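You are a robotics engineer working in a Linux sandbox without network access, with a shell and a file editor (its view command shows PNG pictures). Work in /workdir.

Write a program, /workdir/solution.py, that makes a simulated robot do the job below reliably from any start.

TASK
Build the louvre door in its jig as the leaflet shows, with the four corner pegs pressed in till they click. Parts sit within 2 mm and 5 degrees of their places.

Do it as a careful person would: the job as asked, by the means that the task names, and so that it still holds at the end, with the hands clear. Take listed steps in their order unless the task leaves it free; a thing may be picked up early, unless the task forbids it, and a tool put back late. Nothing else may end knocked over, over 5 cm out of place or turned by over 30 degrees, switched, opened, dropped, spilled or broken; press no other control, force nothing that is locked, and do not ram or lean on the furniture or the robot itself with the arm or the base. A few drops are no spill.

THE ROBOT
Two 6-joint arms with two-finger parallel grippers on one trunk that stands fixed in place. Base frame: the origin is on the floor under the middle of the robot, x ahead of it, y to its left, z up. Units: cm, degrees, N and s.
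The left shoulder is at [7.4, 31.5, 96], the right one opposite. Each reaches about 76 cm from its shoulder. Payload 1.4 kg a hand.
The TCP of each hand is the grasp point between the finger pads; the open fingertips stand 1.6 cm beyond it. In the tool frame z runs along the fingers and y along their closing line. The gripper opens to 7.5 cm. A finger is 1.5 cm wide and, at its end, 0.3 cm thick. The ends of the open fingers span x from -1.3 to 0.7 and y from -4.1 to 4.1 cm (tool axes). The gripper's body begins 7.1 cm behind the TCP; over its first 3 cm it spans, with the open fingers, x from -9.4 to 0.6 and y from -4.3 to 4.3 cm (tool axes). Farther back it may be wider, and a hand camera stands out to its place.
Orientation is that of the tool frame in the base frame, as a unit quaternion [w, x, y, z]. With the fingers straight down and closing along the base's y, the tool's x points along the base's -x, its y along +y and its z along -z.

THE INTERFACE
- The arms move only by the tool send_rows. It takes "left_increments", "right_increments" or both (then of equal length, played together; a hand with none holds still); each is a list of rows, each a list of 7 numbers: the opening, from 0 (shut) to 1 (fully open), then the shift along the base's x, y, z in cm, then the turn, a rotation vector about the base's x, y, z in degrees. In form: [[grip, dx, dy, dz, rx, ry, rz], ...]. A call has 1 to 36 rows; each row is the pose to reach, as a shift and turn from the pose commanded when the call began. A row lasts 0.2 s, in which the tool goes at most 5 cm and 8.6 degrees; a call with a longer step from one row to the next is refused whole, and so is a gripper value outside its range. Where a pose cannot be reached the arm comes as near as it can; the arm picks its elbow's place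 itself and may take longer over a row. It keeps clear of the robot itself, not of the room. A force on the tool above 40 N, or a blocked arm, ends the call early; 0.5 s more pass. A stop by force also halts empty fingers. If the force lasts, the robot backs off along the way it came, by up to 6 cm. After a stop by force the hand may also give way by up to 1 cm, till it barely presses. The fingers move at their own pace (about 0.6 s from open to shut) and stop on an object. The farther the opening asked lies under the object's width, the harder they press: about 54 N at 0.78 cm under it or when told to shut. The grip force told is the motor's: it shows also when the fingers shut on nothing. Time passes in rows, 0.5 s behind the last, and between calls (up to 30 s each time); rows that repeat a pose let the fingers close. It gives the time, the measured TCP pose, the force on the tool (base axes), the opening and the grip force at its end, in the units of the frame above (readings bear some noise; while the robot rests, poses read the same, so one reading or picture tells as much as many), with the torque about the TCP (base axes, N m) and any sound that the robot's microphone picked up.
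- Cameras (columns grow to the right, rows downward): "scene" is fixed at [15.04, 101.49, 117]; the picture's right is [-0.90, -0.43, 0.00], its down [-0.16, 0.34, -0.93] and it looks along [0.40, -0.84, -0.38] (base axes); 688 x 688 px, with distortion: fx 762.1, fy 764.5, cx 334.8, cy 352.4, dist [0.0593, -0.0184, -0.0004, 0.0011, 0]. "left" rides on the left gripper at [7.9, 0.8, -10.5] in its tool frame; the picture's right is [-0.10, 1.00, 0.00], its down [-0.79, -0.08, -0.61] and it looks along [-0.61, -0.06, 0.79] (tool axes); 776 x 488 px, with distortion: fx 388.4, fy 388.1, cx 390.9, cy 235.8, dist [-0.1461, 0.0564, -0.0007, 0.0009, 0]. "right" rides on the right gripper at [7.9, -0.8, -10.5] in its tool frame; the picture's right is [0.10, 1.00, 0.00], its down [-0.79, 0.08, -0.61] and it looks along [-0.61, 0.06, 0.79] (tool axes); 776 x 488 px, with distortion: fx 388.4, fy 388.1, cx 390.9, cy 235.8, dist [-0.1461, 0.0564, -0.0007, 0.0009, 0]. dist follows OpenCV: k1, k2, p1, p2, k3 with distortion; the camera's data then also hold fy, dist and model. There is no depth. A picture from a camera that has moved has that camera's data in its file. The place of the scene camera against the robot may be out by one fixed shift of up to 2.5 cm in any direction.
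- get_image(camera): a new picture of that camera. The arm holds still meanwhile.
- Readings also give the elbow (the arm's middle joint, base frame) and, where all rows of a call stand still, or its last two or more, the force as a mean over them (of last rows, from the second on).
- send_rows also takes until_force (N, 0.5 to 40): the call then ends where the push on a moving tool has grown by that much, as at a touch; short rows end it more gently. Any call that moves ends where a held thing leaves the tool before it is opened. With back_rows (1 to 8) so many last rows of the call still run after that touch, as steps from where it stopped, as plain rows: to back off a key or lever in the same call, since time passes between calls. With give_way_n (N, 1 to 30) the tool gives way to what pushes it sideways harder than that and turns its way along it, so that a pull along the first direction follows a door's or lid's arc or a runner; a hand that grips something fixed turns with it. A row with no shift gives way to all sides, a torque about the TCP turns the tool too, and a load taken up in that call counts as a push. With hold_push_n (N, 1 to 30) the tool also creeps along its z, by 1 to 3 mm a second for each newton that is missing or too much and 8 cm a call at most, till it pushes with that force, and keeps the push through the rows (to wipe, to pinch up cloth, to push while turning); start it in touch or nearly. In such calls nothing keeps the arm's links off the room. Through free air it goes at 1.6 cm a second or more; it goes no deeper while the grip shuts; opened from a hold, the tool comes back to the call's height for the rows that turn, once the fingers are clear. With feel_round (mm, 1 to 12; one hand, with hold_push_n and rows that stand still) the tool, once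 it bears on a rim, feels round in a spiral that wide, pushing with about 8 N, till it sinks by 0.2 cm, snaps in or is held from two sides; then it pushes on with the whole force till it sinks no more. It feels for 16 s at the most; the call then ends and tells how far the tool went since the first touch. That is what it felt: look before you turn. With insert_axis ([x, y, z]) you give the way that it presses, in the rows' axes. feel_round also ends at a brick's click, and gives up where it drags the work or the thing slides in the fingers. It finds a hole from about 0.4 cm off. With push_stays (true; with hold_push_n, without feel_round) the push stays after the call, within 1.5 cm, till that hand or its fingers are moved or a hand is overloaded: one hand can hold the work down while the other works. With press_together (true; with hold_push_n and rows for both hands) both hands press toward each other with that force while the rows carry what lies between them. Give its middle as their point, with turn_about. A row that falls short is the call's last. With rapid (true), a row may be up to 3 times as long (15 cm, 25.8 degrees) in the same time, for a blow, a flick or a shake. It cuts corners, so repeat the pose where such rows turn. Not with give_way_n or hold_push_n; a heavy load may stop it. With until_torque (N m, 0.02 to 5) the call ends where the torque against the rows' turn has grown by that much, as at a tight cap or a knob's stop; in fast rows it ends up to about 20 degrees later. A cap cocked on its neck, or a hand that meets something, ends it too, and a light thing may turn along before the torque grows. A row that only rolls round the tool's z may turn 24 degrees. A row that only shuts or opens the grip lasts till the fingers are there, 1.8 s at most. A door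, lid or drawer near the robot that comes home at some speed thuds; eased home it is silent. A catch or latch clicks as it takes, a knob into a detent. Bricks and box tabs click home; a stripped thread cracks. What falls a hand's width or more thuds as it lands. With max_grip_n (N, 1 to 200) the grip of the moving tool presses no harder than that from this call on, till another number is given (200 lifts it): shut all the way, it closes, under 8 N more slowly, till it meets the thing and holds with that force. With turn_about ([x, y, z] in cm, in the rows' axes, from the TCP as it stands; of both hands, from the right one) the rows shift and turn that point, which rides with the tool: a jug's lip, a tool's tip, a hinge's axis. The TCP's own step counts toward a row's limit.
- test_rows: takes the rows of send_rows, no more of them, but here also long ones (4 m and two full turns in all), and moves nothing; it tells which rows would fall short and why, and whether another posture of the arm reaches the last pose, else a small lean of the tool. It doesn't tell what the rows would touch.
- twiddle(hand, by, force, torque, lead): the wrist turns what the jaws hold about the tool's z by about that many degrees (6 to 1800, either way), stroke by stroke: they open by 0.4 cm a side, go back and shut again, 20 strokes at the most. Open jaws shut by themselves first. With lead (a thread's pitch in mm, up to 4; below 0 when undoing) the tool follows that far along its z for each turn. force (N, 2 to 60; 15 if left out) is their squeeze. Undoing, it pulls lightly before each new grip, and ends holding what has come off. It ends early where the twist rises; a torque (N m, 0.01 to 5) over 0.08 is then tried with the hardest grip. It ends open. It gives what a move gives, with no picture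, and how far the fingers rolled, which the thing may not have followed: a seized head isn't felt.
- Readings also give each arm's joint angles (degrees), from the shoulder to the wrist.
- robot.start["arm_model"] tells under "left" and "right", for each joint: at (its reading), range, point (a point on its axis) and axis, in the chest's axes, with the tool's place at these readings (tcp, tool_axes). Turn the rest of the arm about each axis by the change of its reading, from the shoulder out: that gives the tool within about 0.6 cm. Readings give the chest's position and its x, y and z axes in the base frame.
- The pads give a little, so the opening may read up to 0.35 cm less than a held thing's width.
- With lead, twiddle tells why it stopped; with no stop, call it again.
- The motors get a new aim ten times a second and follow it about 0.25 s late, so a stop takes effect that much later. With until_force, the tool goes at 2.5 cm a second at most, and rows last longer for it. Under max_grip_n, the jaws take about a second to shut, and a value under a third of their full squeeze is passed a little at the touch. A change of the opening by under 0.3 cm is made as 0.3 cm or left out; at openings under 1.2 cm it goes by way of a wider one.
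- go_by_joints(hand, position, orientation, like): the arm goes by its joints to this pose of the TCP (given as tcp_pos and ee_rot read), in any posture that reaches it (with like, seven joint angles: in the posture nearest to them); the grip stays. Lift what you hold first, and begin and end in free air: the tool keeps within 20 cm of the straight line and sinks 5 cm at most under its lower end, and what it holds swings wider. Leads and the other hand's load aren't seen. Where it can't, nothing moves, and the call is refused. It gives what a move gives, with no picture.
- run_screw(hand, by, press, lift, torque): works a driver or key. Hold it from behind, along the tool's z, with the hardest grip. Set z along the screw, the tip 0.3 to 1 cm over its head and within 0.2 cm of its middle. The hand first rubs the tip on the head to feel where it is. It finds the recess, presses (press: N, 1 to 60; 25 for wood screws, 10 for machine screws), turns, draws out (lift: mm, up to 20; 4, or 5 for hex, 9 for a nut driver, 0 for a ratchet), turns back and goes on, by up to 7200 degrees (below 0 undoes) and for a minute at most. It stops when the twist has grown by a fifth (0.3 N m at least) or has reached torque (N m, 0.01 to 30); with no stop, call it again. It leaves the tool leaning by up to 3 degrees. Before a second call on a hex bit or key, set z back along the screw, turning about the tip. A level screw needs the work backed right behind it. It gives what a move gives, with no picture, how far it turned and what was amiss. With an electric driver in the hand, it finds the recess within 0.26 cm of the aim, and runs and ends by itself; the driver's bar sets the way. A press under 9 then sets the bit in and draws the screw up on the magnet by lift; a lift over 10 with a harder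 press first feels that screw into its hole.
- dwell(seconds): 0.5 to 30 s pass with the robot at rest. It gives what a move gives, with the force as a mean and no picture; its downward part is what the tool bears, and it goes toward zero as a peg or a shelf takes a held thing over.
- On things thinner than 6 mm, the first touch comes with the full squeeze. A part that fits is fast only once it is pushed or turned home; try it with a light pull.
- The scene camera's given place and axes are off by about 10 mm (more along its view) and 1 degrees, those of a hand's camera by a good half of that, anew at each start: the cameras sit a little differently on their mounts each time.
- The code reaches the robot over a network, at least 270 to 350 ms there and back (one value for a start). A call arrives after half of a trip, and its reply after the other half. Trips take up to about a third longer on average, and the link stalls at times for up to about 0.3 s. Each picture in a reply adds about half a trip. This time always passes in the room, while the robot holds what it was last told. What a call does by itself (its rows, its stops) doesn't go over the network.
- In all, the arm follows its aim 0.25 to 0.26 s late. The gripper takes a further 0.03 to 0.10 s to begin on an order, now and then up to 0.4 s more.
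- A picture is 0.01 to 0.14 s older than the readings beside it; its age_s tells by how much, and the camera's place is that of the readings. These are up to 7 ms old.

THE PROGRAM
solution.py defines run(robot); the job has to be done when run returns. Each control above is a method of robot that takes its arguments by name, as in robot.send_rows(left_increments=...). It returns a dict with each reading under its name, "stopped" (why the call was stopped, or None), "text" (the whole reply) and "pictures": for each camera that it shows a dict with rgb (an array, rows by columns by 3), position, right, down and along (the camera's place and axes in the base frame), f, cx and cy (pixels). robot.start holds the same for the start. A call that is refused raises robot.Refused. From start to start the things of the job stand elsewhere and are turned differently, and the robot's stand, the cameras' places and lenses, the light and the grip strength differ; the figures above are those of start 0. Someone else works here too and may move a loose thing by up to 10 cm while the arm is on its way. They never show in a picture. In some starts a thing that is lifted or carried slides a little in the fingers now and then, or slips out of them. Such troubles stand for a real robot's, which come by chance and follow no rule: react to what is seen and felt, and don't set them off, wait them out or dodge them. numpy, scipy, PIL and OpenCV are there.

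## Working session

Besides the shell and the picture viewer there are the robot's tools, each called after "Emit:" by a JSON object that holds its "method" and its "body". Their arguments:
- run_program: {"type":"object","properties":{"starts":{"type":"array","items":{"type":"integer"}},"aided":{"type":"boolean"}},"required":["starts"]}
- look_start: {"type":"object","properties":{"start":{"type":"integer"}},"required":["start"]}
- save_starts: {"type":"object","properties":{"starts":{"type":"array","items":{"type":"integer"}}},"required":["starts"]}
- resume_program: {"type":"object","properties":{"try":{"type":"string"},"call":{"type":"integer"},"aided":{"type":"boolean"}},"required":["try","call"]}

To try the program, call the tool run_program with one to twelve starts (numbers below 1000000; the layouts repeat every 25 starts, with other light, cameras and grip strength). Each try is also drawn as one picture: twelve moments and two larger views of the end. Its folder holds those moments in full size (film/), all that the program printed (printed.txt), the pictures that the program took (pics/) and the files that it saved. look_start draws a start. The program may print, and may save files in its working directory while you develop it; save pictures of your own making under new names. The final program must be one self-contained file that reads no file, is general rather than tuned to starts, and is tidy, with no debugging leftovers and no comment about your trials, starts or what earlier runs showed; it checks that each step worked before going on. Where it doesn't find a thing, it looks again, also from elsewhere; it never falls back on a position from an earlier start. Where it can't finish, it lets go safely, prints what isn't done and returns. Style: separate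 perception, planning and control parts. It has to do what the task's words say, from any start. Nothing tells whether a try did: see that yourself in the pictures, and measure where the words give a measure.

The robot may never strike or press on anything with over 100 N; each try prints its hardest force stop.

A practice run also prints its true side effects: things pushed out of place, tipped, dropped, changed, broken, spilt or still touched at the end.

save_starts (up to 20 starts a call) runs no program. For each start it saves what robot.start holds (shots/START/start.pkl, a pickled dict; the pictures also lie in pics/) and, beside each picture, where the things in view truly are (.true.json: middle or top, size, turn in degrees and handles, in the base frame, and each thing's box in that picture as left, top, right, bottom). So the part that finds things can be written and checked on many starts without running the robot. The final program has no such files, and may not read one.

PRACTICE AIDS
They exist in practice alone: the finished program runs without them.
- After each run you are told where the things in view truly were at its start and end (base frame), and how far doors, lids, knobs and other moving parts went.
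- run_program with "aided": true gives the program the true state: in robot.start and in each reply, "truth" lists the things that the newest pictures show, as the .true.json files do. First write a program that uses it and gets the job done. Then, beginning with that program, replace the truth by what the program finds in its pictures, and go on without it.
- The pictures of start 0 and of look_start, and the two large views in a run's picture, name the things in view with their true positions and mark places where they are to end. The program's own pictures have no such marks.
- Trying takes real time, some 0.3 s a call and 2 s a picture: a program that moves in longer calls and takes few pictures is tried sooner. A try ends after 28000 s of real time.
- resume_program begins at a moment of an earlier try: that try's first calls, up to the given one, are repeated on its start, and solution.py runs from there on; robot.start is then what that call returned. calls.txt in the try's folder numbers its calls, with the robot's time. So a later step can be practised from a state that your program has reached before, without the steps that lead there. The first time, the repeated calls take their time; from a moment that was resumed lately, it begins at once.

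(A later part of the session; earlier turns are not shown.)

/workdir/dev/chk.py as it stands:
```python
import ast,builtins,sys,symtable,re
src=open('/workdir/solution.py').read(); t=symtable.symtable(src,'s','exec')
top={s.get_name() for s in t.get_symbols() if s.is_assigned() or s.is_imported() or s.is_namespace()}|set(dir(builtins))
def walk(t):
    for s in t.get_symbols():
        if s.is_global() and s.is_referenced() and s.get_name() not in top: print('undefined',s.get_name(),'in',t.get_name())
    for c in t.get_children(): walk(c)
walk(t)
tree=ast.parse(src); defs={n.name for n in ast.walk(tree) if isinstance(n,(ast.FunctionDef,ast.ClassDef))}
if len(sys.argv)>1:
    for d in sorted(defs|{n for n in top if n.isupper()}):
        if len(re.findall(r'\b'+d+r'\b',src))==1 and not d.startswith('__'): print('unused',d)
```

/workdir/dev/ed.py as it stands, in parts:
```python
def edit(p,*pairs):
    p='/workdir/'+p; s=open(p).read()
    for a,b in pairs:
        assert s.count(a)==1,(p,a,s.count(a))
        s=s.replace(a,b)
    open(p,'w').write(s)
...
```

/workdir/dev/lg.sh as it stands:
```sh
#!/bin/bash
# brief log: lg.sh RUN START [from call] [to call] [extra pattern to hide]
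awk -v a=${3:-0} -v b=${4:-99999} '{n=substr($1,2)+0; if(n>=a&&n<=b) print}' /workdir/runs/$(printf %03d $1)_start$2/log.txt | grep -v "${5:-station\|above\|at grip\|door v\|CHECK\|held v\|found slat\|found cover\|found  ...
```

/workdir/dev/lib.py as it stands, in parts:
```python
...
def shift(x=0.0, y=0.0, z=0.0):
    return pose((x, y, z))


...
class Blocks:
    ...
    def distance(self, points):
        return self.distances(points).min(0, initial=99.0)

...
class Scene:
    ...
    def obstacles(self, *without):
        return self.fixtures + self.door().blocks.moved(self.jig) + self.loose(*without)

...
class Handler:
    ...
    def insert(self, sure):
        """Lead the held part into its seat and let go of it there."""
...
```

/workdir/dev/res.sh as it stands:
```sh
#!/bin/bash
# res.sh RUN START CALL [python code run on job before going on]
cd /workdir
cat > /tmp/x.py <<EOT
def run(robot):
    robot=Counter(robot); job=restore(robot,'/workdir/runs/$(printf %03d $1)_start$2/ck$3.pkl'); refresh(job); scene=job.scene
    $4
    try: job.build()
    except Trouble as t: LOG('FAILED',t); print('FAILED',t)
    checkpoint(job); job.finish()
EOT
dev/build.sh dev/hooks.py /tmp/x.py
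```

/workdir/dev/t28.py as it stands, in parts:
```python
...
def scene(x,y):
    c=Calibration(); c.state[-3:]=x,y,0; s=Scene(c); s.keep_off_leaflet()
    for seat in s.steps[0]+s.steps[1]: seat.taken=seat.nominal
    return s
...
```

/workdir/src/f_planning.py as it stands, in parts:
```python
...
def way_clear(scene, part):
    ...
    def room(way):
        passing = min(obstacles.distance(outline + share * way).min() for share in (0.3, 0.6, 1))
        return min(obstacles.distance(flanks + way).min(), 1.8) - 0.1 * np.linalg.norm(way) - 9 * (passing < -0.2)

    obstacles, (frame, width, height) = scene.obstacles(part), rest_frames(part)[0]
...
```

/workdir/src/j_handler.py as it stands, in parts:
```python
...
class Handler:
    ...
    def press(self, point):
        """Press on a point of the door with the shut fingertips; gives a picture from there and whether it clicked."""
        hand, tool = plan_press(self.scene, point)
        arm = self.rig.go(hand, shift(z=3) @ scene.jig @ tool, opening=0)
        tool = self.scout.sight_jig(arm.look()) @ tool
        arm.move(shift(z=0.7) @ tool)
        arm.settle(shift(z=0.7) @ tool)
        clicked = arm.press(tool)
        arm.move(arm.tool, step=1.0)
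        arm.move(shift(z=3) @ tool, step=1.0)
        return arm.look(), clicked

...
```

```bash
cd /workdir; cat dev/ed.py; python - <<'E'
import sys; sys.path.insert(0,'dev')
from ed import edit
edit('src/f_planning.py',("""        return min(obstacles.distance(flanks + way).min(), 1.8) - 0.1 * np.linalg.norm(way) - 9 * (passing < -0.2)
""","""        return np.tanh(obstacles.distance(flanks + way).min() / 1.2) - 0.07 * np.linalg.norm(way) - 9 * (passing < -0.2)
"""))
E
dev/lg.sh 58 275 | tail -30; ls runs/058_start275/ck*; dev/res.sh 58 275 331 "job.fill(scene.seats[0]); job.fill(scene.seats[1]); return job.finish()"; python dev/chk.py
```

```text
def edit(p,*pairs):
    p='/workdir/'+p; s=open(p).read()
    for a,b in pairs:
        assert s.count(a)==1,(p,a,s.count(a))
        s=s.replace(a,b)
    open(p,'w').write(s)
def block(p,start,end,new):
    """replace from the start marker up to (not including) the end marker"""
    p='/workdir/'+p; s=open(p).read(); assert s.count(start)==1,(start,s.count(start)); i=s.index(start); j=s.index(end,i+1) if end else len(s)
    open(p,'w').write(s[:i]+new+s[j:])
[185] jig [38.48 17.09] -21.6 miss 8.2
[193] haul 0.0 [0. 0. 0.] [0. 0. 0.] [1.0, 0.5, 0.7]
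[194] haul 0.2 [-0.64 -1.31 0.04] [-0.42 -0.87 0.02] [2.6, 2.6, -0.1]
[195] haul 0.8 [-0.56 -2.45 0.01] [ 0.05 -0.76 -0.02] [0.6, 5.0, 0.1]
[196] haul 1.3 [-0.28 -3.66 0.05] [ 0.19 -0.81 0.03] [0.1, 6.9, 3.9]
[197] haul 2.1 [ 0.44 -4.66 0.12] [ 0.48 -0.67 0.05] [-3.6, 7.3, 1.5]
[198] haul 3.1 [ 1.06 -5.41 0.34] [ 0.41 -0.5 0.14] [-2.2, 7.5, 6.7]
[199] haul 4.4 [ 1.8 -5.57 0.63] [ 0.49 -0.11 0.2 ] [-1.6, 5.6, 2.9]
[200] haul 6.0 [ 2.48 -5.25 0.97] [0.45 0.21 0.23] [-1.9, 4.5, -2.1]
[201] haul 6.8 [ 3.08 -4.74 1.37] [0.4 0.34 0.26] [-4.0, 3.5, -0.4]
[206] find jig [(192, 0.84, [38.3, 13.7]), (95, 0.37, [51.1, -14.5]), (37, 0.37, [39.1, 46.7]), (189, 0.83, [38.3, 13.7])]
[206] jig [38.32 13.68] -8.9 miss 2.6
[213] haul 0.0 [0. 0. 0.] [0. 0. 0.] [0.3, -0.5, -1.1]
[214] haul 0.2 [ 1.12 -0.95 0.06] [ 0.75 -0.63 0.04] [-3.4, 1.3, 0.4]
[215] haul 0.4 [ 2.32 -1.82 0.04] [ 0.8 -0.58 -0.01] [-4.3, 1.9, 0.6]
[216] haul 1.1 [ 3.09 -2.26 0.11] [ 0.51 -0.3 0.05] [-4.6, 0.9, -1.5]
[217] haul 1.9 [ 3.5 -2.63 0.19] [ 0.28 -0.25 0.06] [-3.9, 5.6, -0.2]
[218] haul 2.2 [ 3.73 -2.59 0.34] [0.15 0.03 0.1 ] [-5.1, 2.2, -0.9]
[223] find jig [(204, 0.85, [39.5, 13.5]), (63, 0.41, [50.7, -13.7]), (96, 0.42, [46.8, 44.1]), (205, 0.85, [39.5, 13.5])]
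[223] == left stile right cost 2.9 to rest [52.89 -4.57 76.32] roll 0 held [-2.45 0. 2.11] [-0.97 0. 0.26]
[225] either 30 0.38 31 0.34 gain -6 [-0.23 0.17 0.23 -0. 0.09 0.06]
[225] part v43 30 0.38 [-1.72 0.16 0.24 0.02 -0.26 -0. ]
[225] LOST a left stile was lost [52.89 -4.57 76.32]
[251] TROUBLE there is no left stile in reach
[267] TROUBLE there is no left stile in reach
[283] TROUBLE there is no left stile in reach
[299] TROUBLE there is no left stile in reach
[315] TROUBLE there is no left stile in reach
[331] TROUBLE there is no left stile in reach
[331] FAILED there is no left stile in reach
runs/058_start275/ck331.pkl
runs/058_start275/ck53.pkl
undefined scene in press
```

```bash
cd /workdir; python - <<'E'
import sys; sys.path.insert(0,'dev')
from ed import edit
edit('src/j_handler.py',("shift(z=3) @ scene.jig @ tool, opening=0)\n        tool = self.scout","shift(z=3) @ self.scene.jig @ tool, opening=0)\n        tool = self.scout"))
E
dev/res.sh 58 275 331 "job.fill(scene.seats[0]); job.fill(scene.seats[1]); return job.finish()"; python dev/chk.py
```

```text
(no output)
```

Emit:
{"method": "resume_program", "body": {"try": "058_start275", "call": 331}}

```text
start 275: the program ran to its end; ended at 1114 s after 119 calls; force stops 0; side effects: none; picture: runs/059_start275/film.png
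truly, at the start (base frame, cm): louvre jig middle [48.6, 13.2, 75.8], turned 93.0 degrees; left slotted stile middle [52.5, -5.5, 76.3], turned -90.0 degrees; lapped rail middle [52.5, -18.5, 76.3], turned 0.0 degrees; cover strip middle [50.2, 60.4, 76.0], turned -88.0 degrees; right slotted stile middle [52.5, -11.9, 76.3], turned -90.0 degrees; lapped rail middle [52.5, -24.9, 76.3], turned 0.0 degrees; cover strip middle [50.4, 54.6, 76.0], turned -88.0 degrees; louvre slat middle [36.8, 42.2, 76.4], turned -88.0 degrees; louvre slat middle [39.9, 42.3, 76.4], turned -88.0 degrees; louvre slat middle [43.0, 42.5, 76.4], turned -88.0 degrees; louvre slat middle [46.1, 42.6, 76.4], turned -88.0 degrees; louvre slat middle [49.2, 42.7, 76.4], turned -88.0 degrees; louvre slat middle [52.3, 42.8, 76.4], turned -88.0 degrees; louvre slat middle [55.4, 42.9, 76.4], turned -88.0 degrees; louvre slat middle [58.5, 43.0, 76.4], turned -88.0 degrees; louvre slat middle [61.6, 43.1, 76.4], turned -88.0 degrees
truly, at the end (base frame, cm): louvre jig middle [39.4, 12.7, 75.7], turned -96.0 degrees; left slotted stile middle [40.3, 22.4, 77.9], turned -96.0 degrees; lapped rail middle [52.5, -18.5, 76.3], turned 0.0 degrees; cover strip middle [50.2, 60.4, 76.0], turned -88.0 degrees; right slotted stile middle [38.4, 3.0, 77.9], turned -96.0 degrees; lapped rail middle [52.5, -24.9, 76.3], turned 0.0 degrees; cover strip middle [50.4, 54.6, 76.0], turned -88.0 degrees; louvre slat middle [36.8, 42.2, 76.4], turned -88.0 degrees; louvre slat middle [39.9, 42.3, 76.4], turned -88.0 degrees; louvre slat middle [43.0, 42.5, 76.4], turned -88.0 degrees; louvre slat middle [46.1, 42.6, 76.4], turned -88.0 degrees; louvre slat middle [49.2, 42.7, 76.4], turned -88.0 degrees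; louvre slat middle [52.3, 42.8, 76.4], turned -88.0 degrees; louvre slat middle [55.4, 42.9, 76.4], turned -88.0 degrees; louvre slat middle [58.5, 43.0, 76.4], turned -88.0 degrees; louvre slat middle [61.6, 43.1, 76.4], turned -88.0 degrees
```

```bash
cd /workdir; dev/lg.sh 59 275 | cut -c1-190 | head -70
```

```text
[354] slide [0.03 0.04 0.1 ] [-1.0, -0.6, 6.5]
[355] slide [0.15 1.03 0.14] [-3.3, -2.6, 4.4]
[356] slide [0.13 1.08 0.17] [2.7, -1.8, 6.4]
[357] slide [0.07 1.81 0.14] [-0.8, -1.3, 4.4]
[358] slide [0.07 1.93 0.1 ] [-4.5, -4.9, 5.1]
[370] TROUBLE there is no left stile that can be taken
[370] == left stile right cost 2.4 to rest [50.68 -5.42 76.41] roll 0 held [-2.5 0. 1.84] [-0.98 0. 0.17]
[372] either 85 0.92 85 0.92 gain 0 [-0.02 0.1 0. 0.05 -0.17 0.18]
[372] part v13 85 0.92 [-0.03 0.1 0.01 0.05 -0.13 0.18]
[384] either 55 0.81 56 0.82 gain 2 [ 0.06 -0.01 0.09 -0.03 -0.23 0.08]
[393] laid v16 (80, 0.88, ([-0.16, -0.08, 0.1 , 0.02, -0.19, 0.11]))
[393] == left stile left cost 0.3 to seat [37.65 10.12 78.27] roll 0 held [-2.47 0. 1.15] [-1. 0. -0.09]
[396] either 95 0.98 95 0.98 gain 0 [-0.04 -0.03 0.05 -0.09 0.17 0.12]
[396] part v17 95 0.98 [-0.03 -0.03 0.03 -0.09 0.1 0.12]
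[404] either 36 0.84 35 0.81 gain -2 [ 0.19 -0. 0.29 -0.12 -0.86 -0.15]
[416] strained v20 n=67 s=0.80 [ 0. 0.1 -0.07 0.24 -0.27 0.16]
[416] DEPTH left stile 0.04 0.03
[420] in seat [(92, 0.95), (90, 0.95)]
[420] RESULT left stile v21 (92, 0.95, ([-0.02, -0.01, 0.04, -0.59, 0. , 0.04]), (0.06))
[420] == right stile right cost 0.7 to seat [ 53.01 -10.95 76.39] roll 0 held [-2.51 0. 1.57] [-1. 0. 0.09]
[423] either 94 0.95 94 0.95 gain 0 [ 0.17 0.15 0.02 0.03 -0. 0.05]
[423] part v22 94 0.95 [0.17 0.15 0.02 0.06 0. 0.05]
[433] either 46 0.92 45 0.90 gain -2 [-0.09 0.01 0.03 0. -0.25 0.06]
[445] strained v25 n=112 s=0.85 [ 0. -0.06 -0.04 0.11 -0.34 -0.17]
[445] DEPTH right stile 0.11 0.17
[449] in seat [(83, 0.86), (84, 0.88)]
[449] RESULT right stile v26 (83, 0.86, ([ 0.03, -0. , -0.02, 0.04, -0.14, -0.1 ]), (0.02))
```

```bash
cd /workdir; cat src/a_geometry.py src/b_shapes.py src/c_arm.py
```

```text
"""Build the louvre door in its jig: stiles, rails, pegs, slats, cover strips.

Parts of this file: geometry, shapes, arm model, perception, planning, control, the job.
Lengths are in cm, angles in degrees.  A pose is a 4 x 4 matrix; a twist is a shift and a rotation vector.
"""
import contextlib
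import copy
import dataclasses
import functools
import itertools

import cv2
import numpy as np
from scipy.spatial.transform import Rotation

HANDS = ("left", "right")
OTHER = {"left": "right", "right": "left"}
UP = np.array([0.0, 0.0, 1.0])
RANDOM = np.random.default_rng(0)


class Trouble(Exception):
    """A step did not work out."""


# ======================================================================================
# Geometry
# ======================================================================================

def rot(x=0.0, y=0.0, z=0.0):
    """Rotation matrix of a rotation vector."""
    return cv2.Rodrigues(np.radians([x, y, z]))[0]


def rotvec(matrix):
    return np.degrees(Rotation.from_matrix(matrix).as_rotvec())


def pose(position=(0, 0, 0), matrix=None):
    out = np.eye(4)
    out[:3, 3] = position
    if matrix is not None:
        out[:3, :3] = matrix
    return out


def shift(x=0.0, y=0.0, z=0.0):
    return pose((x, y, z))


def turn(x=0.0, y=0.0, z=0.0):
    return pose(matrix=rot(x, y, z))


def inverse(a):
    return np.linalg.inv(a)


def apply(a, points):
    return np.asarray(points, float) @ a[:3, :3].T + a[:3, 3]


def from_twist(twist):
    return pose(twist[:3], rot(*twist[3:]))


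def to_twist(a):
    return np.r_[a[:3, 3], rotvec(a[:3, :3])]


def between(a, b, share):
    """The pose that lies this share of the way from a to b."""
    return a @ from_twist(to_twist(inverse(a) @ b) * share)


def heading(a):
    return np.degrees(np.arctan2(a[1, 0], a[0, 0]))


def tilt(a):
    return np.degrees(np.arccos(np.clip(a[2, 2], -1, 1)))


def level(a, z=None):
    """The same place and heading, lying flat."""
    return pose((a[0, 3], a[1, 3], a[2, 3] if z is None else z), rot(z=heading(a)))


def spread(*sigmas):
    """Covariance of a twist with these six standard deviations."""
    return np.diag(np.square(np.array(sigmas, float)))


def carry_spread(cov, frame):
    """Covariance of a twist about `frame`, as seen in the frame that `frame` is given in."""
    adjoint = np.zeros((6, 6))
    adjoint[:3, :3] = adjoint[3:, 3:] = frame[:3, :3]
    adjoint[:3, 3:] = np.radians(np.cross(frame[:3, 3], frame[:3, :3].T).T)
    return adjoint @ cov @ adjoint.T


class Blocks:
    """A set of boxes, each with a pose of its middle and its half sizes."""

    def __init__(self, poses=(), halves=()):
        self.poses = np.array(poses, float).reshape(-1, 4, 4)
        self.halves = np.array(halves, float).reshape(-1, 3)

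    @staticmethod
    def box(corner, opposite, frame=None):
        corner, opposite = np.array(corner, float), np.array(opposite, float)
        middle = pose((corner + opposite) / 2)
        return Blocks([middle if frame is None else frame @ middle], [np.abs(opposite - corner) / 2])

    def __add__(self, other):
        return Blocks(np.concatenate([self.poses, other.poses]), np.concatenate([self.halves, other.halves]))

    def moved(self, a):
        return Blocks(a @ self.poses, self.halves)

    def local(self, points):
        return (points[None] - self.poses[:, None, :3, 3]) @ self.poses[:, :3, :3]

    def near(self, point, radius):
        keep = self.distances(np.array([point]))[:, 0] < radius
        return Blocks(self.poses[keep], self.halves[keep])

    def distances(self, points):
        """Signed distance of each point from each box."""
        over = np.abs(self.local(points)) - self.halves[:, None]
        return np.linalg.norm(np.maximum(over, 0), axis=2) + np.minimum(over.max(2), 0)

    def distance(self, points):
        return self.distances(points).min(0, initial=99.0)

    def hide(self, points, eye, slack=0.03):
        """Which points cannot be seen from the eye."""
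        start = self.local(points)
        way = self.local(np.array([eye])) - start
        way[np.abs(way) < 1e-9] = 1e-9
        half = self.halves[:, None] - slack
        one, two = (-half - start) / way, (half - start) / way
        enter, leave = np.minimum(one, two).max(2), np.maximum(one, two).min(2)
        return ((enter < leave) & (leave > 0) & (enter < 1)).any(0)


# ======================================================================================
# Shapes: a part has its origin in its middle and its length along x
# ======================================================================================

BENCH, TRAY_TOP, JIG_FLOOR = 74.0, 74.9, 76.6
PANEL, DOOR_TOP, SLANT = 0.25, 2.8, 35.0
BOTH = (1, -1)


class Shape:
    """Edge samples and solid blocks of a rigid thing."""

    def __init__(self):
        self.points, self.tangents, self.blocks = np.zeros((0, 3)), np.zeros((0, 3)), Blocks()

    def add_edges(self, points, tangents):
        self.points = np.vstack([self.points, points])
        self.tangents = np.vstack([self.tangents, np.broadcast_to(tangents, np.shape(points))])

    def line(self, start, end, count):
        start, way = np.array(start, float), np.subtract(end, start)
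        self.add_edges(start + np.outer(np.arange(1, count + 1) / (count + 1), way), way / np.linalg.norm(way))

    def circle(self, middle, radius, count=12):
        angles = np.arange(count) * 2 * np.pi / count
        self.add_edges(middle + radius * np.c_[np.cos(angles), np.sin(angles), 0 * angles],
                       np.c_[-np.sin(angles), np.cos(angles), 0 * angles])

    def box(self, corner, opposite):
        self.blocks += Blocks.box(corner, opposite)

    def include(self, other, place):
        self.add_edges(apply(place, other.points), other.tangents @ place[:3, :3].T)
        self.blocks += other.blocks.moved(place)

    def edges(self, eye):
        return self.points, self.tangents


class PegShape(Shape):
    """A chamfered cylinder, whose outline depends on where it is seen from."""

    RADIUS, HALF, CHAMFER = 0.49, 1.5, 0.11

    def __init__(self):
        super().__init__()
        self.box((-self.HALF, -0.33, -0.33), (self.HALF, 0.33, 0.33))

    def edges(self, eye):
        outline, shoulder = Shape(), self.HALF - self.CHAMFER
        facing, graze = np.arctan2(eye[2], eye[1]), np.arccos(min(self.RADIUS / np.hypot(eye[1], eye[2]), 1))
        angles = facing + np.arange(20) * np.pi / 10
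        radial = np.c_[0 * angles, np.cos(angles), np.sin(angles)]
        for end in BOTH:
            flank = self.RADIUS * np.array([0, np.cos(facing + end * graze), np.sin(facing + end * graze)])
            outline.line(flank - (shoulder, 0, 0), flank + (shoulder, 0, 0), 10)
            axial = np.array([end, 0, 0])
            for reach, radius, face in ((shoulder, self.RADIUS, radial), (self.HALF, self.RADIUS - self.CHAMFER, axial)):
                ring = reach * axial + radius * radial
                seen = (((eye - ring) * face).sum(1) > 0) != (((eye - ring) * (radial + axial)).sum(1) > 0)
                seen |= face is axial and eye @ axial > 0.55 * np.linalg.norm(eye)
                outline.add_edges(ring[seen], np.cross([1, 0, 0], radial[seen]))
        return outline.points, outline.tangents


def jig_shape():
    """The origin is the middle of the jig's floor; x points away from the red corners."""
    shape, length, width, depth = Shape(), 16.1, 13.3, JIG_FLOOR - BENCH
    shape.box((-length, -width, -depth), (length, width, 0))
    shape.box((-10.75, -7.75, 0), (10.75, 7.75, PANEL))
    for e in BOTH:
        for x, y, z, count in ((length, width, 0, 24), (length, width, -depth, 20), (10.75, 7.75, PANEL, 12)):
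            shape.line((-x, e * y, z), (x, e * y, z), count)
            shape.line((e * x, -y, z), (e * x, y, z), count - 4)
        for t in BOTH:
            shape.line((e * length, t * width, 0), (e * length, t * width, -depth), 3)
            for z, bevel, sides in ((0, 0, 6), (0.79, 0, 2), (0.98, 0.21, 6)):
                x, y = 14.59 + bevel, 11.59 + bevel
                ring = [(10.37, y), (x, y), (x, 7.37), (15.78, 7.37), (15.78, 12.78), (10.37, 12.78), (10.37, y)]
                for a, b, count in zip(ring, ring[1:], (6, 6, 2, 8, 8, 2)[:sides]):
                    shape.line((e * a[0], t * a[1], z), (e * b[0], t * b[1], z), count)
                for corner in ((10.37, y), (x, 7.37)) if z else ():
                    shape.box((e * corner[0], t * corner[1], 0), (e * 15.78, t * 12.78, z))
    return shape


def stile_shape(side):
    """The slots open toward -y on the left stile (side 1), toward +y on the right one, and sink toward +x."""
    shape, slope = Shape(), np.tan(np.radians(SLANT))
    outer, inner, back = 1.8 * side, -1.8 * side, -1.0 * side
    shape.box((-14.5, -1.8, -1.4), (14.5, 1.8, -0.08))
    shape.box((-10.88, -1.8, -0.08), (10.88, 1.8, 1.32))
    shape.line((-10.88, outer, 1.38), (10.88, outer, 1.38), 24)
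    for e in BOTH:
        shape.line((-14.5, e * 1.8, -1.4), (14.5, e * 1.8, -1.4), 16)
        for y in (outer, inner):
            shape.line((e * 10.88, y, 0), (e * 14.5, y, 0), 5)
            shape.line((e * 10.88, y, 0), (e * 10.88, y, 1.4), 2)
            shape.line((e * 14.5, y, 0), (e * 14.5, y, -1.4), 2)
        for x, z in ((14.5, -1.4), (14.5, 0), (10.88, 0), (10.88, 1.4)):
            shape.line((e * x, -1.8, z), (e * x, 1.8, z), 6)
        shape.circle((e * 12.7, 0, -0.08), 0.5, 10)
        shape.circle((e * 8.0, 0, 1.32), 0.41, 8)
    for x in np.arange(-9, 10, 2.0):
        shape.line((x - 0.39, inner, 1.37), (x - 0.39, back, 1.37), 2)
        shape.line((x - 1.2, back, 1.38), (x - 0.39, back, 1.38), 1)
        shape.line((x - 0.39, inner, 1.4), (x + 0.5, inner, 1.4), 1)
        for wall in (x - 0.22, x + 0.57):
            shape.line((wall - 1.2 * slope, inner, 1.2), (wall + 0.8 * slope, inner, -0.8), 3)
    return shape


def rail_shape():
    shape = Shape()
    shape.box((-11.5, -1.8, 0), (11.5, 1.8, 1.4))
    shape.box((-7.88, -1.78, -1.4), (7.88, 1.78, 0))
    for e in BOTH:
        shape.line((-11.5, e * 1.8, 1.4), (11.5, e * 1.8, 1.4), 26)
        shape.line((-7.88, e * 1.78, -1.4), (7.88, e * 1.78, -1.4), 12)
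        for x, z in ((11.5, 1.4), (11.5, 0), (7.88, -1.4)):
            shape.line((e * x, -1.8, z), (e * x, 1.8, z), 6)
        for y in (1.79, -1.79):
            shape.line((e * 7.88, y, 0), (e * 11.5, y, 0), 4)
            shape.line((e * 7.88, y, 0), (e * 7.88, y, -1.4), 2)
            shape.line((e * 11.5, y, 0), (e * 11.5, y, 1.4), 2)
        shape.circle((e * 9.7, 0, 1.4), 0.5, 12)
    return shape


def slat_shape():
    """Seen edge-on, a slat's ends are told from what lies behind by where its long edges stop: they are sampled closely there."""
    shape, along = Shape(), 8.47 * np.sin(np.radians(np.linspace(-80, 80, 22)))
    for y, z in ((0.31, 1.11), (0.15, 1.3)):
        shape.box((-8.55, -y, -z), (8.55, y, z))
    for a, b in itertools.product(BOTH, BOTH):
        for y, z in ((0.31, 1.11), (0.15, 1.3)):
            shape.add_edges([(x, a * y, b * z) for x in along], (1, 0, 0))
        shape.line((a * 8.54, b * 0.31, -1.3), (a * 8.54, b * 0.31, 1.3), 5)
        shape.line((a * 8.65, -0.16, b * 1.18), (a * 8.65, 0.16, b * 1.18), 8)
        shape.line((a * 8.54, -0.16, b * 1.3), (a * 8.54, 0.16, b * 1.3), 4)
    return shape


def strip_shape():
    """The origin is the middle of the board; its upper edges are chamfered, and the dowels point down."""
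    shape = Shape()
    shape.box((-10.8, -1.68, -0.5), (10.8, 1.68, 0.35))
    shape.box((-10.65, -1.55, 0.3), (10.65, 1.55, 0.5))
    for e in BOTH:
        for x, y, z, count in ((10.8, 1.7, -0.5, 14), (10.8, 1.7, 0.35, 14), (10.65, 1.55, 0.5, 7)):
            shape.line((-x, e * y, z), (x, e * y, z), count)
            shape.line((e * x, -y, z), (e * x, y, z), 9)
        for y in (1.7, -1.7):
            shape.line((e * 10.8, y, -0.5), (e * 10.8, y, 0.35), 2)
        shape.circle((e * 8.0, 0, -1.4), 0.36, 8)
        shape.box((e * 8.0 - 0.25, -0.25, -1.4), (e * 8.0 + 0.25, 0.25, -0.5))
    return shape


def tray_shape():
    """The tray of the frame's parts; the origin is the middle of its peg holder."""
    shape = Shape()
    shape.box((-9.5, -1.18, -0.5), (9.5, 1.18, 0.5))
    shape.box((-16.5, -1.88, -1.4), (16.5, 27.16, -0.5))
    for e in BOTH:
        shape.line((-16.5, 12.64 + e * 14.52, -0.5), (16.5, 12.64 + e * 14.52, -0.5), 16)
        shape.line((e * 16.5, -1.88, -0.5), (e * 16.5, 27.16, -0.5), 16)
        shape.line((-9.5, e * 1.18, 0.5), (9.5, e * 1.18, 0.5), 14)
        shape.line((e * 9.5, -1.18, 0.5), (e * 9.5, 1.18, 0.5), 4)
        for x in (2.5, 7.5):
            shape.circle((e * x, 0, 0.5), 0.51, 10)
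    return shape


FINGER_TIP, FINGER_FRONT, FINGER_REAR = 1.6, 0.6, -0.72
# Sections of a finger: place along the tool's z, rear edge along x, thickness.
FINGER_SECTIONS = [(1.6, -0.72, 0.28), (-1.1, -3.0, 0.75), (-5.0, -6.4, 2.4), (-6.1, -9.4, 2.4)]


def gripper_pieces(opening):
    """Points whose convex hulls cover the fingers and the gripper's body, in the tool frame."""
    pieces = []
    for side in BOTH:
        rings = [np.array([(x, side * (opening / 2 + y), z) for x in (FINGER_FRONT, rear) for y in (0, thick)])
                 for z, rear, thick in FINGER_SECTIONS]
        pieces += [np.vstack([a, (a + b) / 2, b]) for a, b in zip(rings, rings[1:])]
    pieces.append(np.array(list(itertools.product((0.7, -9.4), np.linspace(-3.7, 3.7, 5), (-6.1, -7.1)))))
    pieces.append(np.array(list(itertools.product((0.3, -9.4), np.linspace(-4.5, 4.5, 5), (-7.1, -10.1)))))
    return pieces


def finger_shape(hand, opening):
    """The outlines of the fingers as the hand's camera sees them."""
    shape = Shape()
    for side in BOTH:
        def at(x, y, z):
            return x, side * SIDE[hand] * (opening / 2 + y), z

        front, tip = at(FINGER_FRONT, 0, FINGER_TIP), at(FINGER_FRONT, 0.278, FINGER_TIP)
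        knee, rear = at(FINGER_FRONT, 0.753, -1.1), at(-0.726, 0, FINGER_TIP)
        shape.line(front, tip, 3)
        shape.line(tip, knee, 12)
        shape.line(knee, at(FINGER_FRONT, 1.96, -4.0), 14)
        if opening > 2:
            shape.line(front, rear, 5)
            shape.line(rear, at(-4.17, 0.146, -2.5), 16)
        if side < 0 and opening > 4:
            shape.line(at(FINGER_FRONT, 0.5, -6.094), at(FINGER_FRONT, 2.2, -6.094), 8)
    return shape


# ======================================================================================
# Arm model
# ======================================================================================

SIDE = {"left": 1, "right": -1}
JOINT_LOW = np.array([-148.0, -88, 2, -88, 2, -118])
JOINT_HIGH = np.array([173.0, 118, 175, 88, 178, 118])
JOINT_STIFFNESS = np.array([90.0, 110, 85, 10, 10, 10])  # N m per radian
SHOULDER_OFFSET, UPPER_ARM, FOREARM, ELBOW_BEND, WRIST_LINK = 2.0, 26.4, 25.225, 13.76, 7.4
WRIST_TO_TCP = np.array([4.4, 0, 16.6])


def arm_base(hand):
    return np.array([6.0, 30.0 * SIDE[hand], 96.0])


def arm_points(hand, joints):
    """Shoulder, elbow, wrist pitch joint and wrist middle, and the tool's axes."""
    side = SIDE[hand]
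    swing = rot(z=-side * joints[0])
    pitches = np.radians([joints[1], joints[1] + joints[2] - ELBOW_BEND, joints[1] + joints[2] + joints[3]])
    links = np.array([UPPER_ARM, FOREARM, WRIST_LINK])[:, None] * np.c_[np.sin(pitches), np.zeros(3), np.cos(pitches)]
    points = np.cumsum(np.vstack([[SHOULDER_OFFSET, 0, 0], links]), 0) @ swing.T + arm_base(hand)
    axes = swing @ rot(y=np.degrees(pitches[2])) @ rot(x=-side * (joints[4] - 90)) @ rot(z=-side * joints[5])
    return points, axes


def forward(hand, joints):
    points, axes = arm_points(hand, joints)
    return pose(points[3] + axes @ WRIST_TO_TCP, axes)


def backward(hand, tools):
    """Joint angles for one tool pose or an array of them; the elbow is straight where it is out of reach."""
    side, axes = SIDE[hand], tools[..., :3, :3]
    wrist = tools[..., :3, 3] - axes @ WRIST_TO_TCP - arm_base(hand)
    swing = np.arctan2(wrist[..., 1], wrist[..., 0])
    cos, sin = np.cos(swing)[..., None], np.sin(swing)[..., None]
    outward, across = cos * axes[..., 0, :] + sin * axes[..., 1, :], cos * axes[..., 1, :] - sin * axes[..., 0, :]
    pitch = np.arctan2(outward[..., 2], axes[..., 2, 2]) % (2 * np.pi)
    out = np.hypot(wrist[..., 0], wrist[..., 1]) - SHOULDER_OFFSET - WRIST_LINK * np.sin(pitch)
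    up = wrist[..., 2] - WRIST_LINK * np.cos(pitch)
    bend = np.clip((out ** 2 + up ** 2 - UPPER_ARM ** 2 - FOREARM ** 2) / (2 * UPPER_ARM * FOREARM), -1, 1)
    elbow = np.arccos(bend)
    lift = np.arctan2(out, up) - np.arctan2(FOREARM * np.sin(elbow), UPPER_ARM + FOREARM * bend)
    elbow = elbow + np.radians(ELBOW_BEND)
    return np.degrees(np.stack([-side * swing, lift, elbow, pitch - lift - elbow,
                                np.pi / 2 + side * np.arcsin(np.clip(across[..., 2], -1, 1)),
                                -side * np.arctan2(across[..., 0], across[..., 1])], -1))


def give(hand, joints, force):
    """By how much the soft joints yield when the fingertips push with this force."""
    tips = np.array([apply(forward(hand, joints + step), (0, 0, FINGER_TIP)) for step in np.vstack([np.zeros(6), np.eye(6) * 0.01])])
    torques = np.degrees(tips[1:] - tips[0]) @ force
    return np.degrees(torques / JOINT_STIFFNESS)


def joint_room(joints):
    """Degrees left to the nearest joint limit or to a straight elbow; negative if there is none."""
    room = np.minimum(joints - JOINT_LOW, JOINT_HIGH - joints).min(-1)
    return np.minimum(room, (joints[..., 2] - ELBOW_BEND - 10) / 2)


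class Calibration:
    """Maps joint readings to true tool poses: joint offsets, sag and the arm's foot, learnt from sightings of the jig."""

    ARM_SIGMAS = [1.5, 1.5, 1.5, 2.5, 2.5, 3.5] + [0.7, 0.7, 1.5, 1.0] + [0.5, 0.4, 0.3, 0.6, 0.6, 0.3]
    SIZE = len(ARM_SIGMAS)

    def __init__(self):
        self.state = np.zeros(2 * self.SIZE + 3)
        self.cov = np.diag(np.square(self.ARM_SIGMAS * 2 + [1.0] * 3))
        self.forget_jig(np.eye(4))

    def forget_jig(self, guess):
        self.state[-3:] = guess[0, 3], guess[1, 3], heading(guess)
        self.hold_jig()
        self.loosen_jig(5, 10)

    def hold_jig(self):
        self.cov[-3:], self.cov[:, -3:] = 0, 0

    def loosen_jig(self, distance, angle):
        self.cov[-3:, -3:] += np.diag(np.square([distance, distance, angle]))

    def jig(self, state=None):
        x, y, yaw = (self.state if state is None else state)[-3:]
        return pose((x, y, JIG_FLOOR), rot(z=yaw))

    def tool(self, hand, joints, state=None):
        own = (self.state if state is None else state)[self.SIZE * HANDS.index(hand):][:self.SIZE]
        points, axes = arm_points(hand, joints)
        weight = points[3] + 5 * axes[:, 2]
        hinge = np.cross([0, 0, 1], points[0] - arm_base(hand)) / SHOULDER_OFFSET
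        hinges = np.array([hinge, hinge, hinge, -SIDE[hand] * np.cross(hinge, points[3] - points[2]) / WRIST_LINK])
        levers = np.einsum("ij,ij->i", np.cross(weight - points, [0, 0, -1]), hinges)
        sag = np.r_[0, own[6:10] * (levers - [35, 25, 0, 0]) / [20, 20, 12, 12], 0]
        foot = pose(arm_base(hand))
        return foot @ from_twist(own[10:]) @ inverse(foot) @ forward(hand, joints + own[:6] + sag)

    def truly(self, hand, reading):
        """The true pose of the tool for a pose that is read."""
        joints = backward(hand, reading)
        return self.tool(hand, joints) @ inverse(forward(hand, joints)) @ reading

    def as_read(self, hand, tool):
        """The pose that is read when the tool truly has this one."""
        reading = tool
        for _ in range(4):
            reading = tool @ inverse(self.truly(hand, reading)) @ reading
        return reading

    def room(self, hand, tools):
        """About how far the joints stay from their limits at these true poses."""
        joints = backward(hand, tools)
        return np.minimum(joint_room(joints), joint_room(joints - self.state[self.SIZE * HANDS.index(hand):][:6]))

    def slopes(self, function):
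        here = inverse(function(self.state))
        return np.stack([to_twist(here @ function(self.state + step)) / 0.01
                         for step in np.eye(len(self.state)) * 0.01], 1)

    def tool_spread(self, hand, joints):
        """How far the tool may be from where it is thought to be, relative to the jig."""
        slopes = self.slopes(lambda state: inverse(self.jig(state)) @ self.tool(hand, joints, state))
        return slopes @ self.cov @ slopes.T

    def learn(self, hand, joints, tool_in_jig, cov):
        """Take in one measured pose of the tool relative to the jig."""
        def predicted(state):
            return inverse(self.jig(state)) @ self.tool(hand, joints, state)

        before = self.state.copy()
        for _ in range(2):
            slopes = self.slopes(predicted)
            miss = to_twist(inverse(predicted(self.state)) @ tool_in_jig) + slopes @ (self.state - before)
            gain = self.cov @ slopes.T @ np.linalg.inv(slopes @ self.cov @ slopes.T + cov)
            self.state = before + gain @ miss
        self.cov = self.cov - gain @ slopes @ self.cov
        self.cov = (self.cov + self.cov.T) / 2
```

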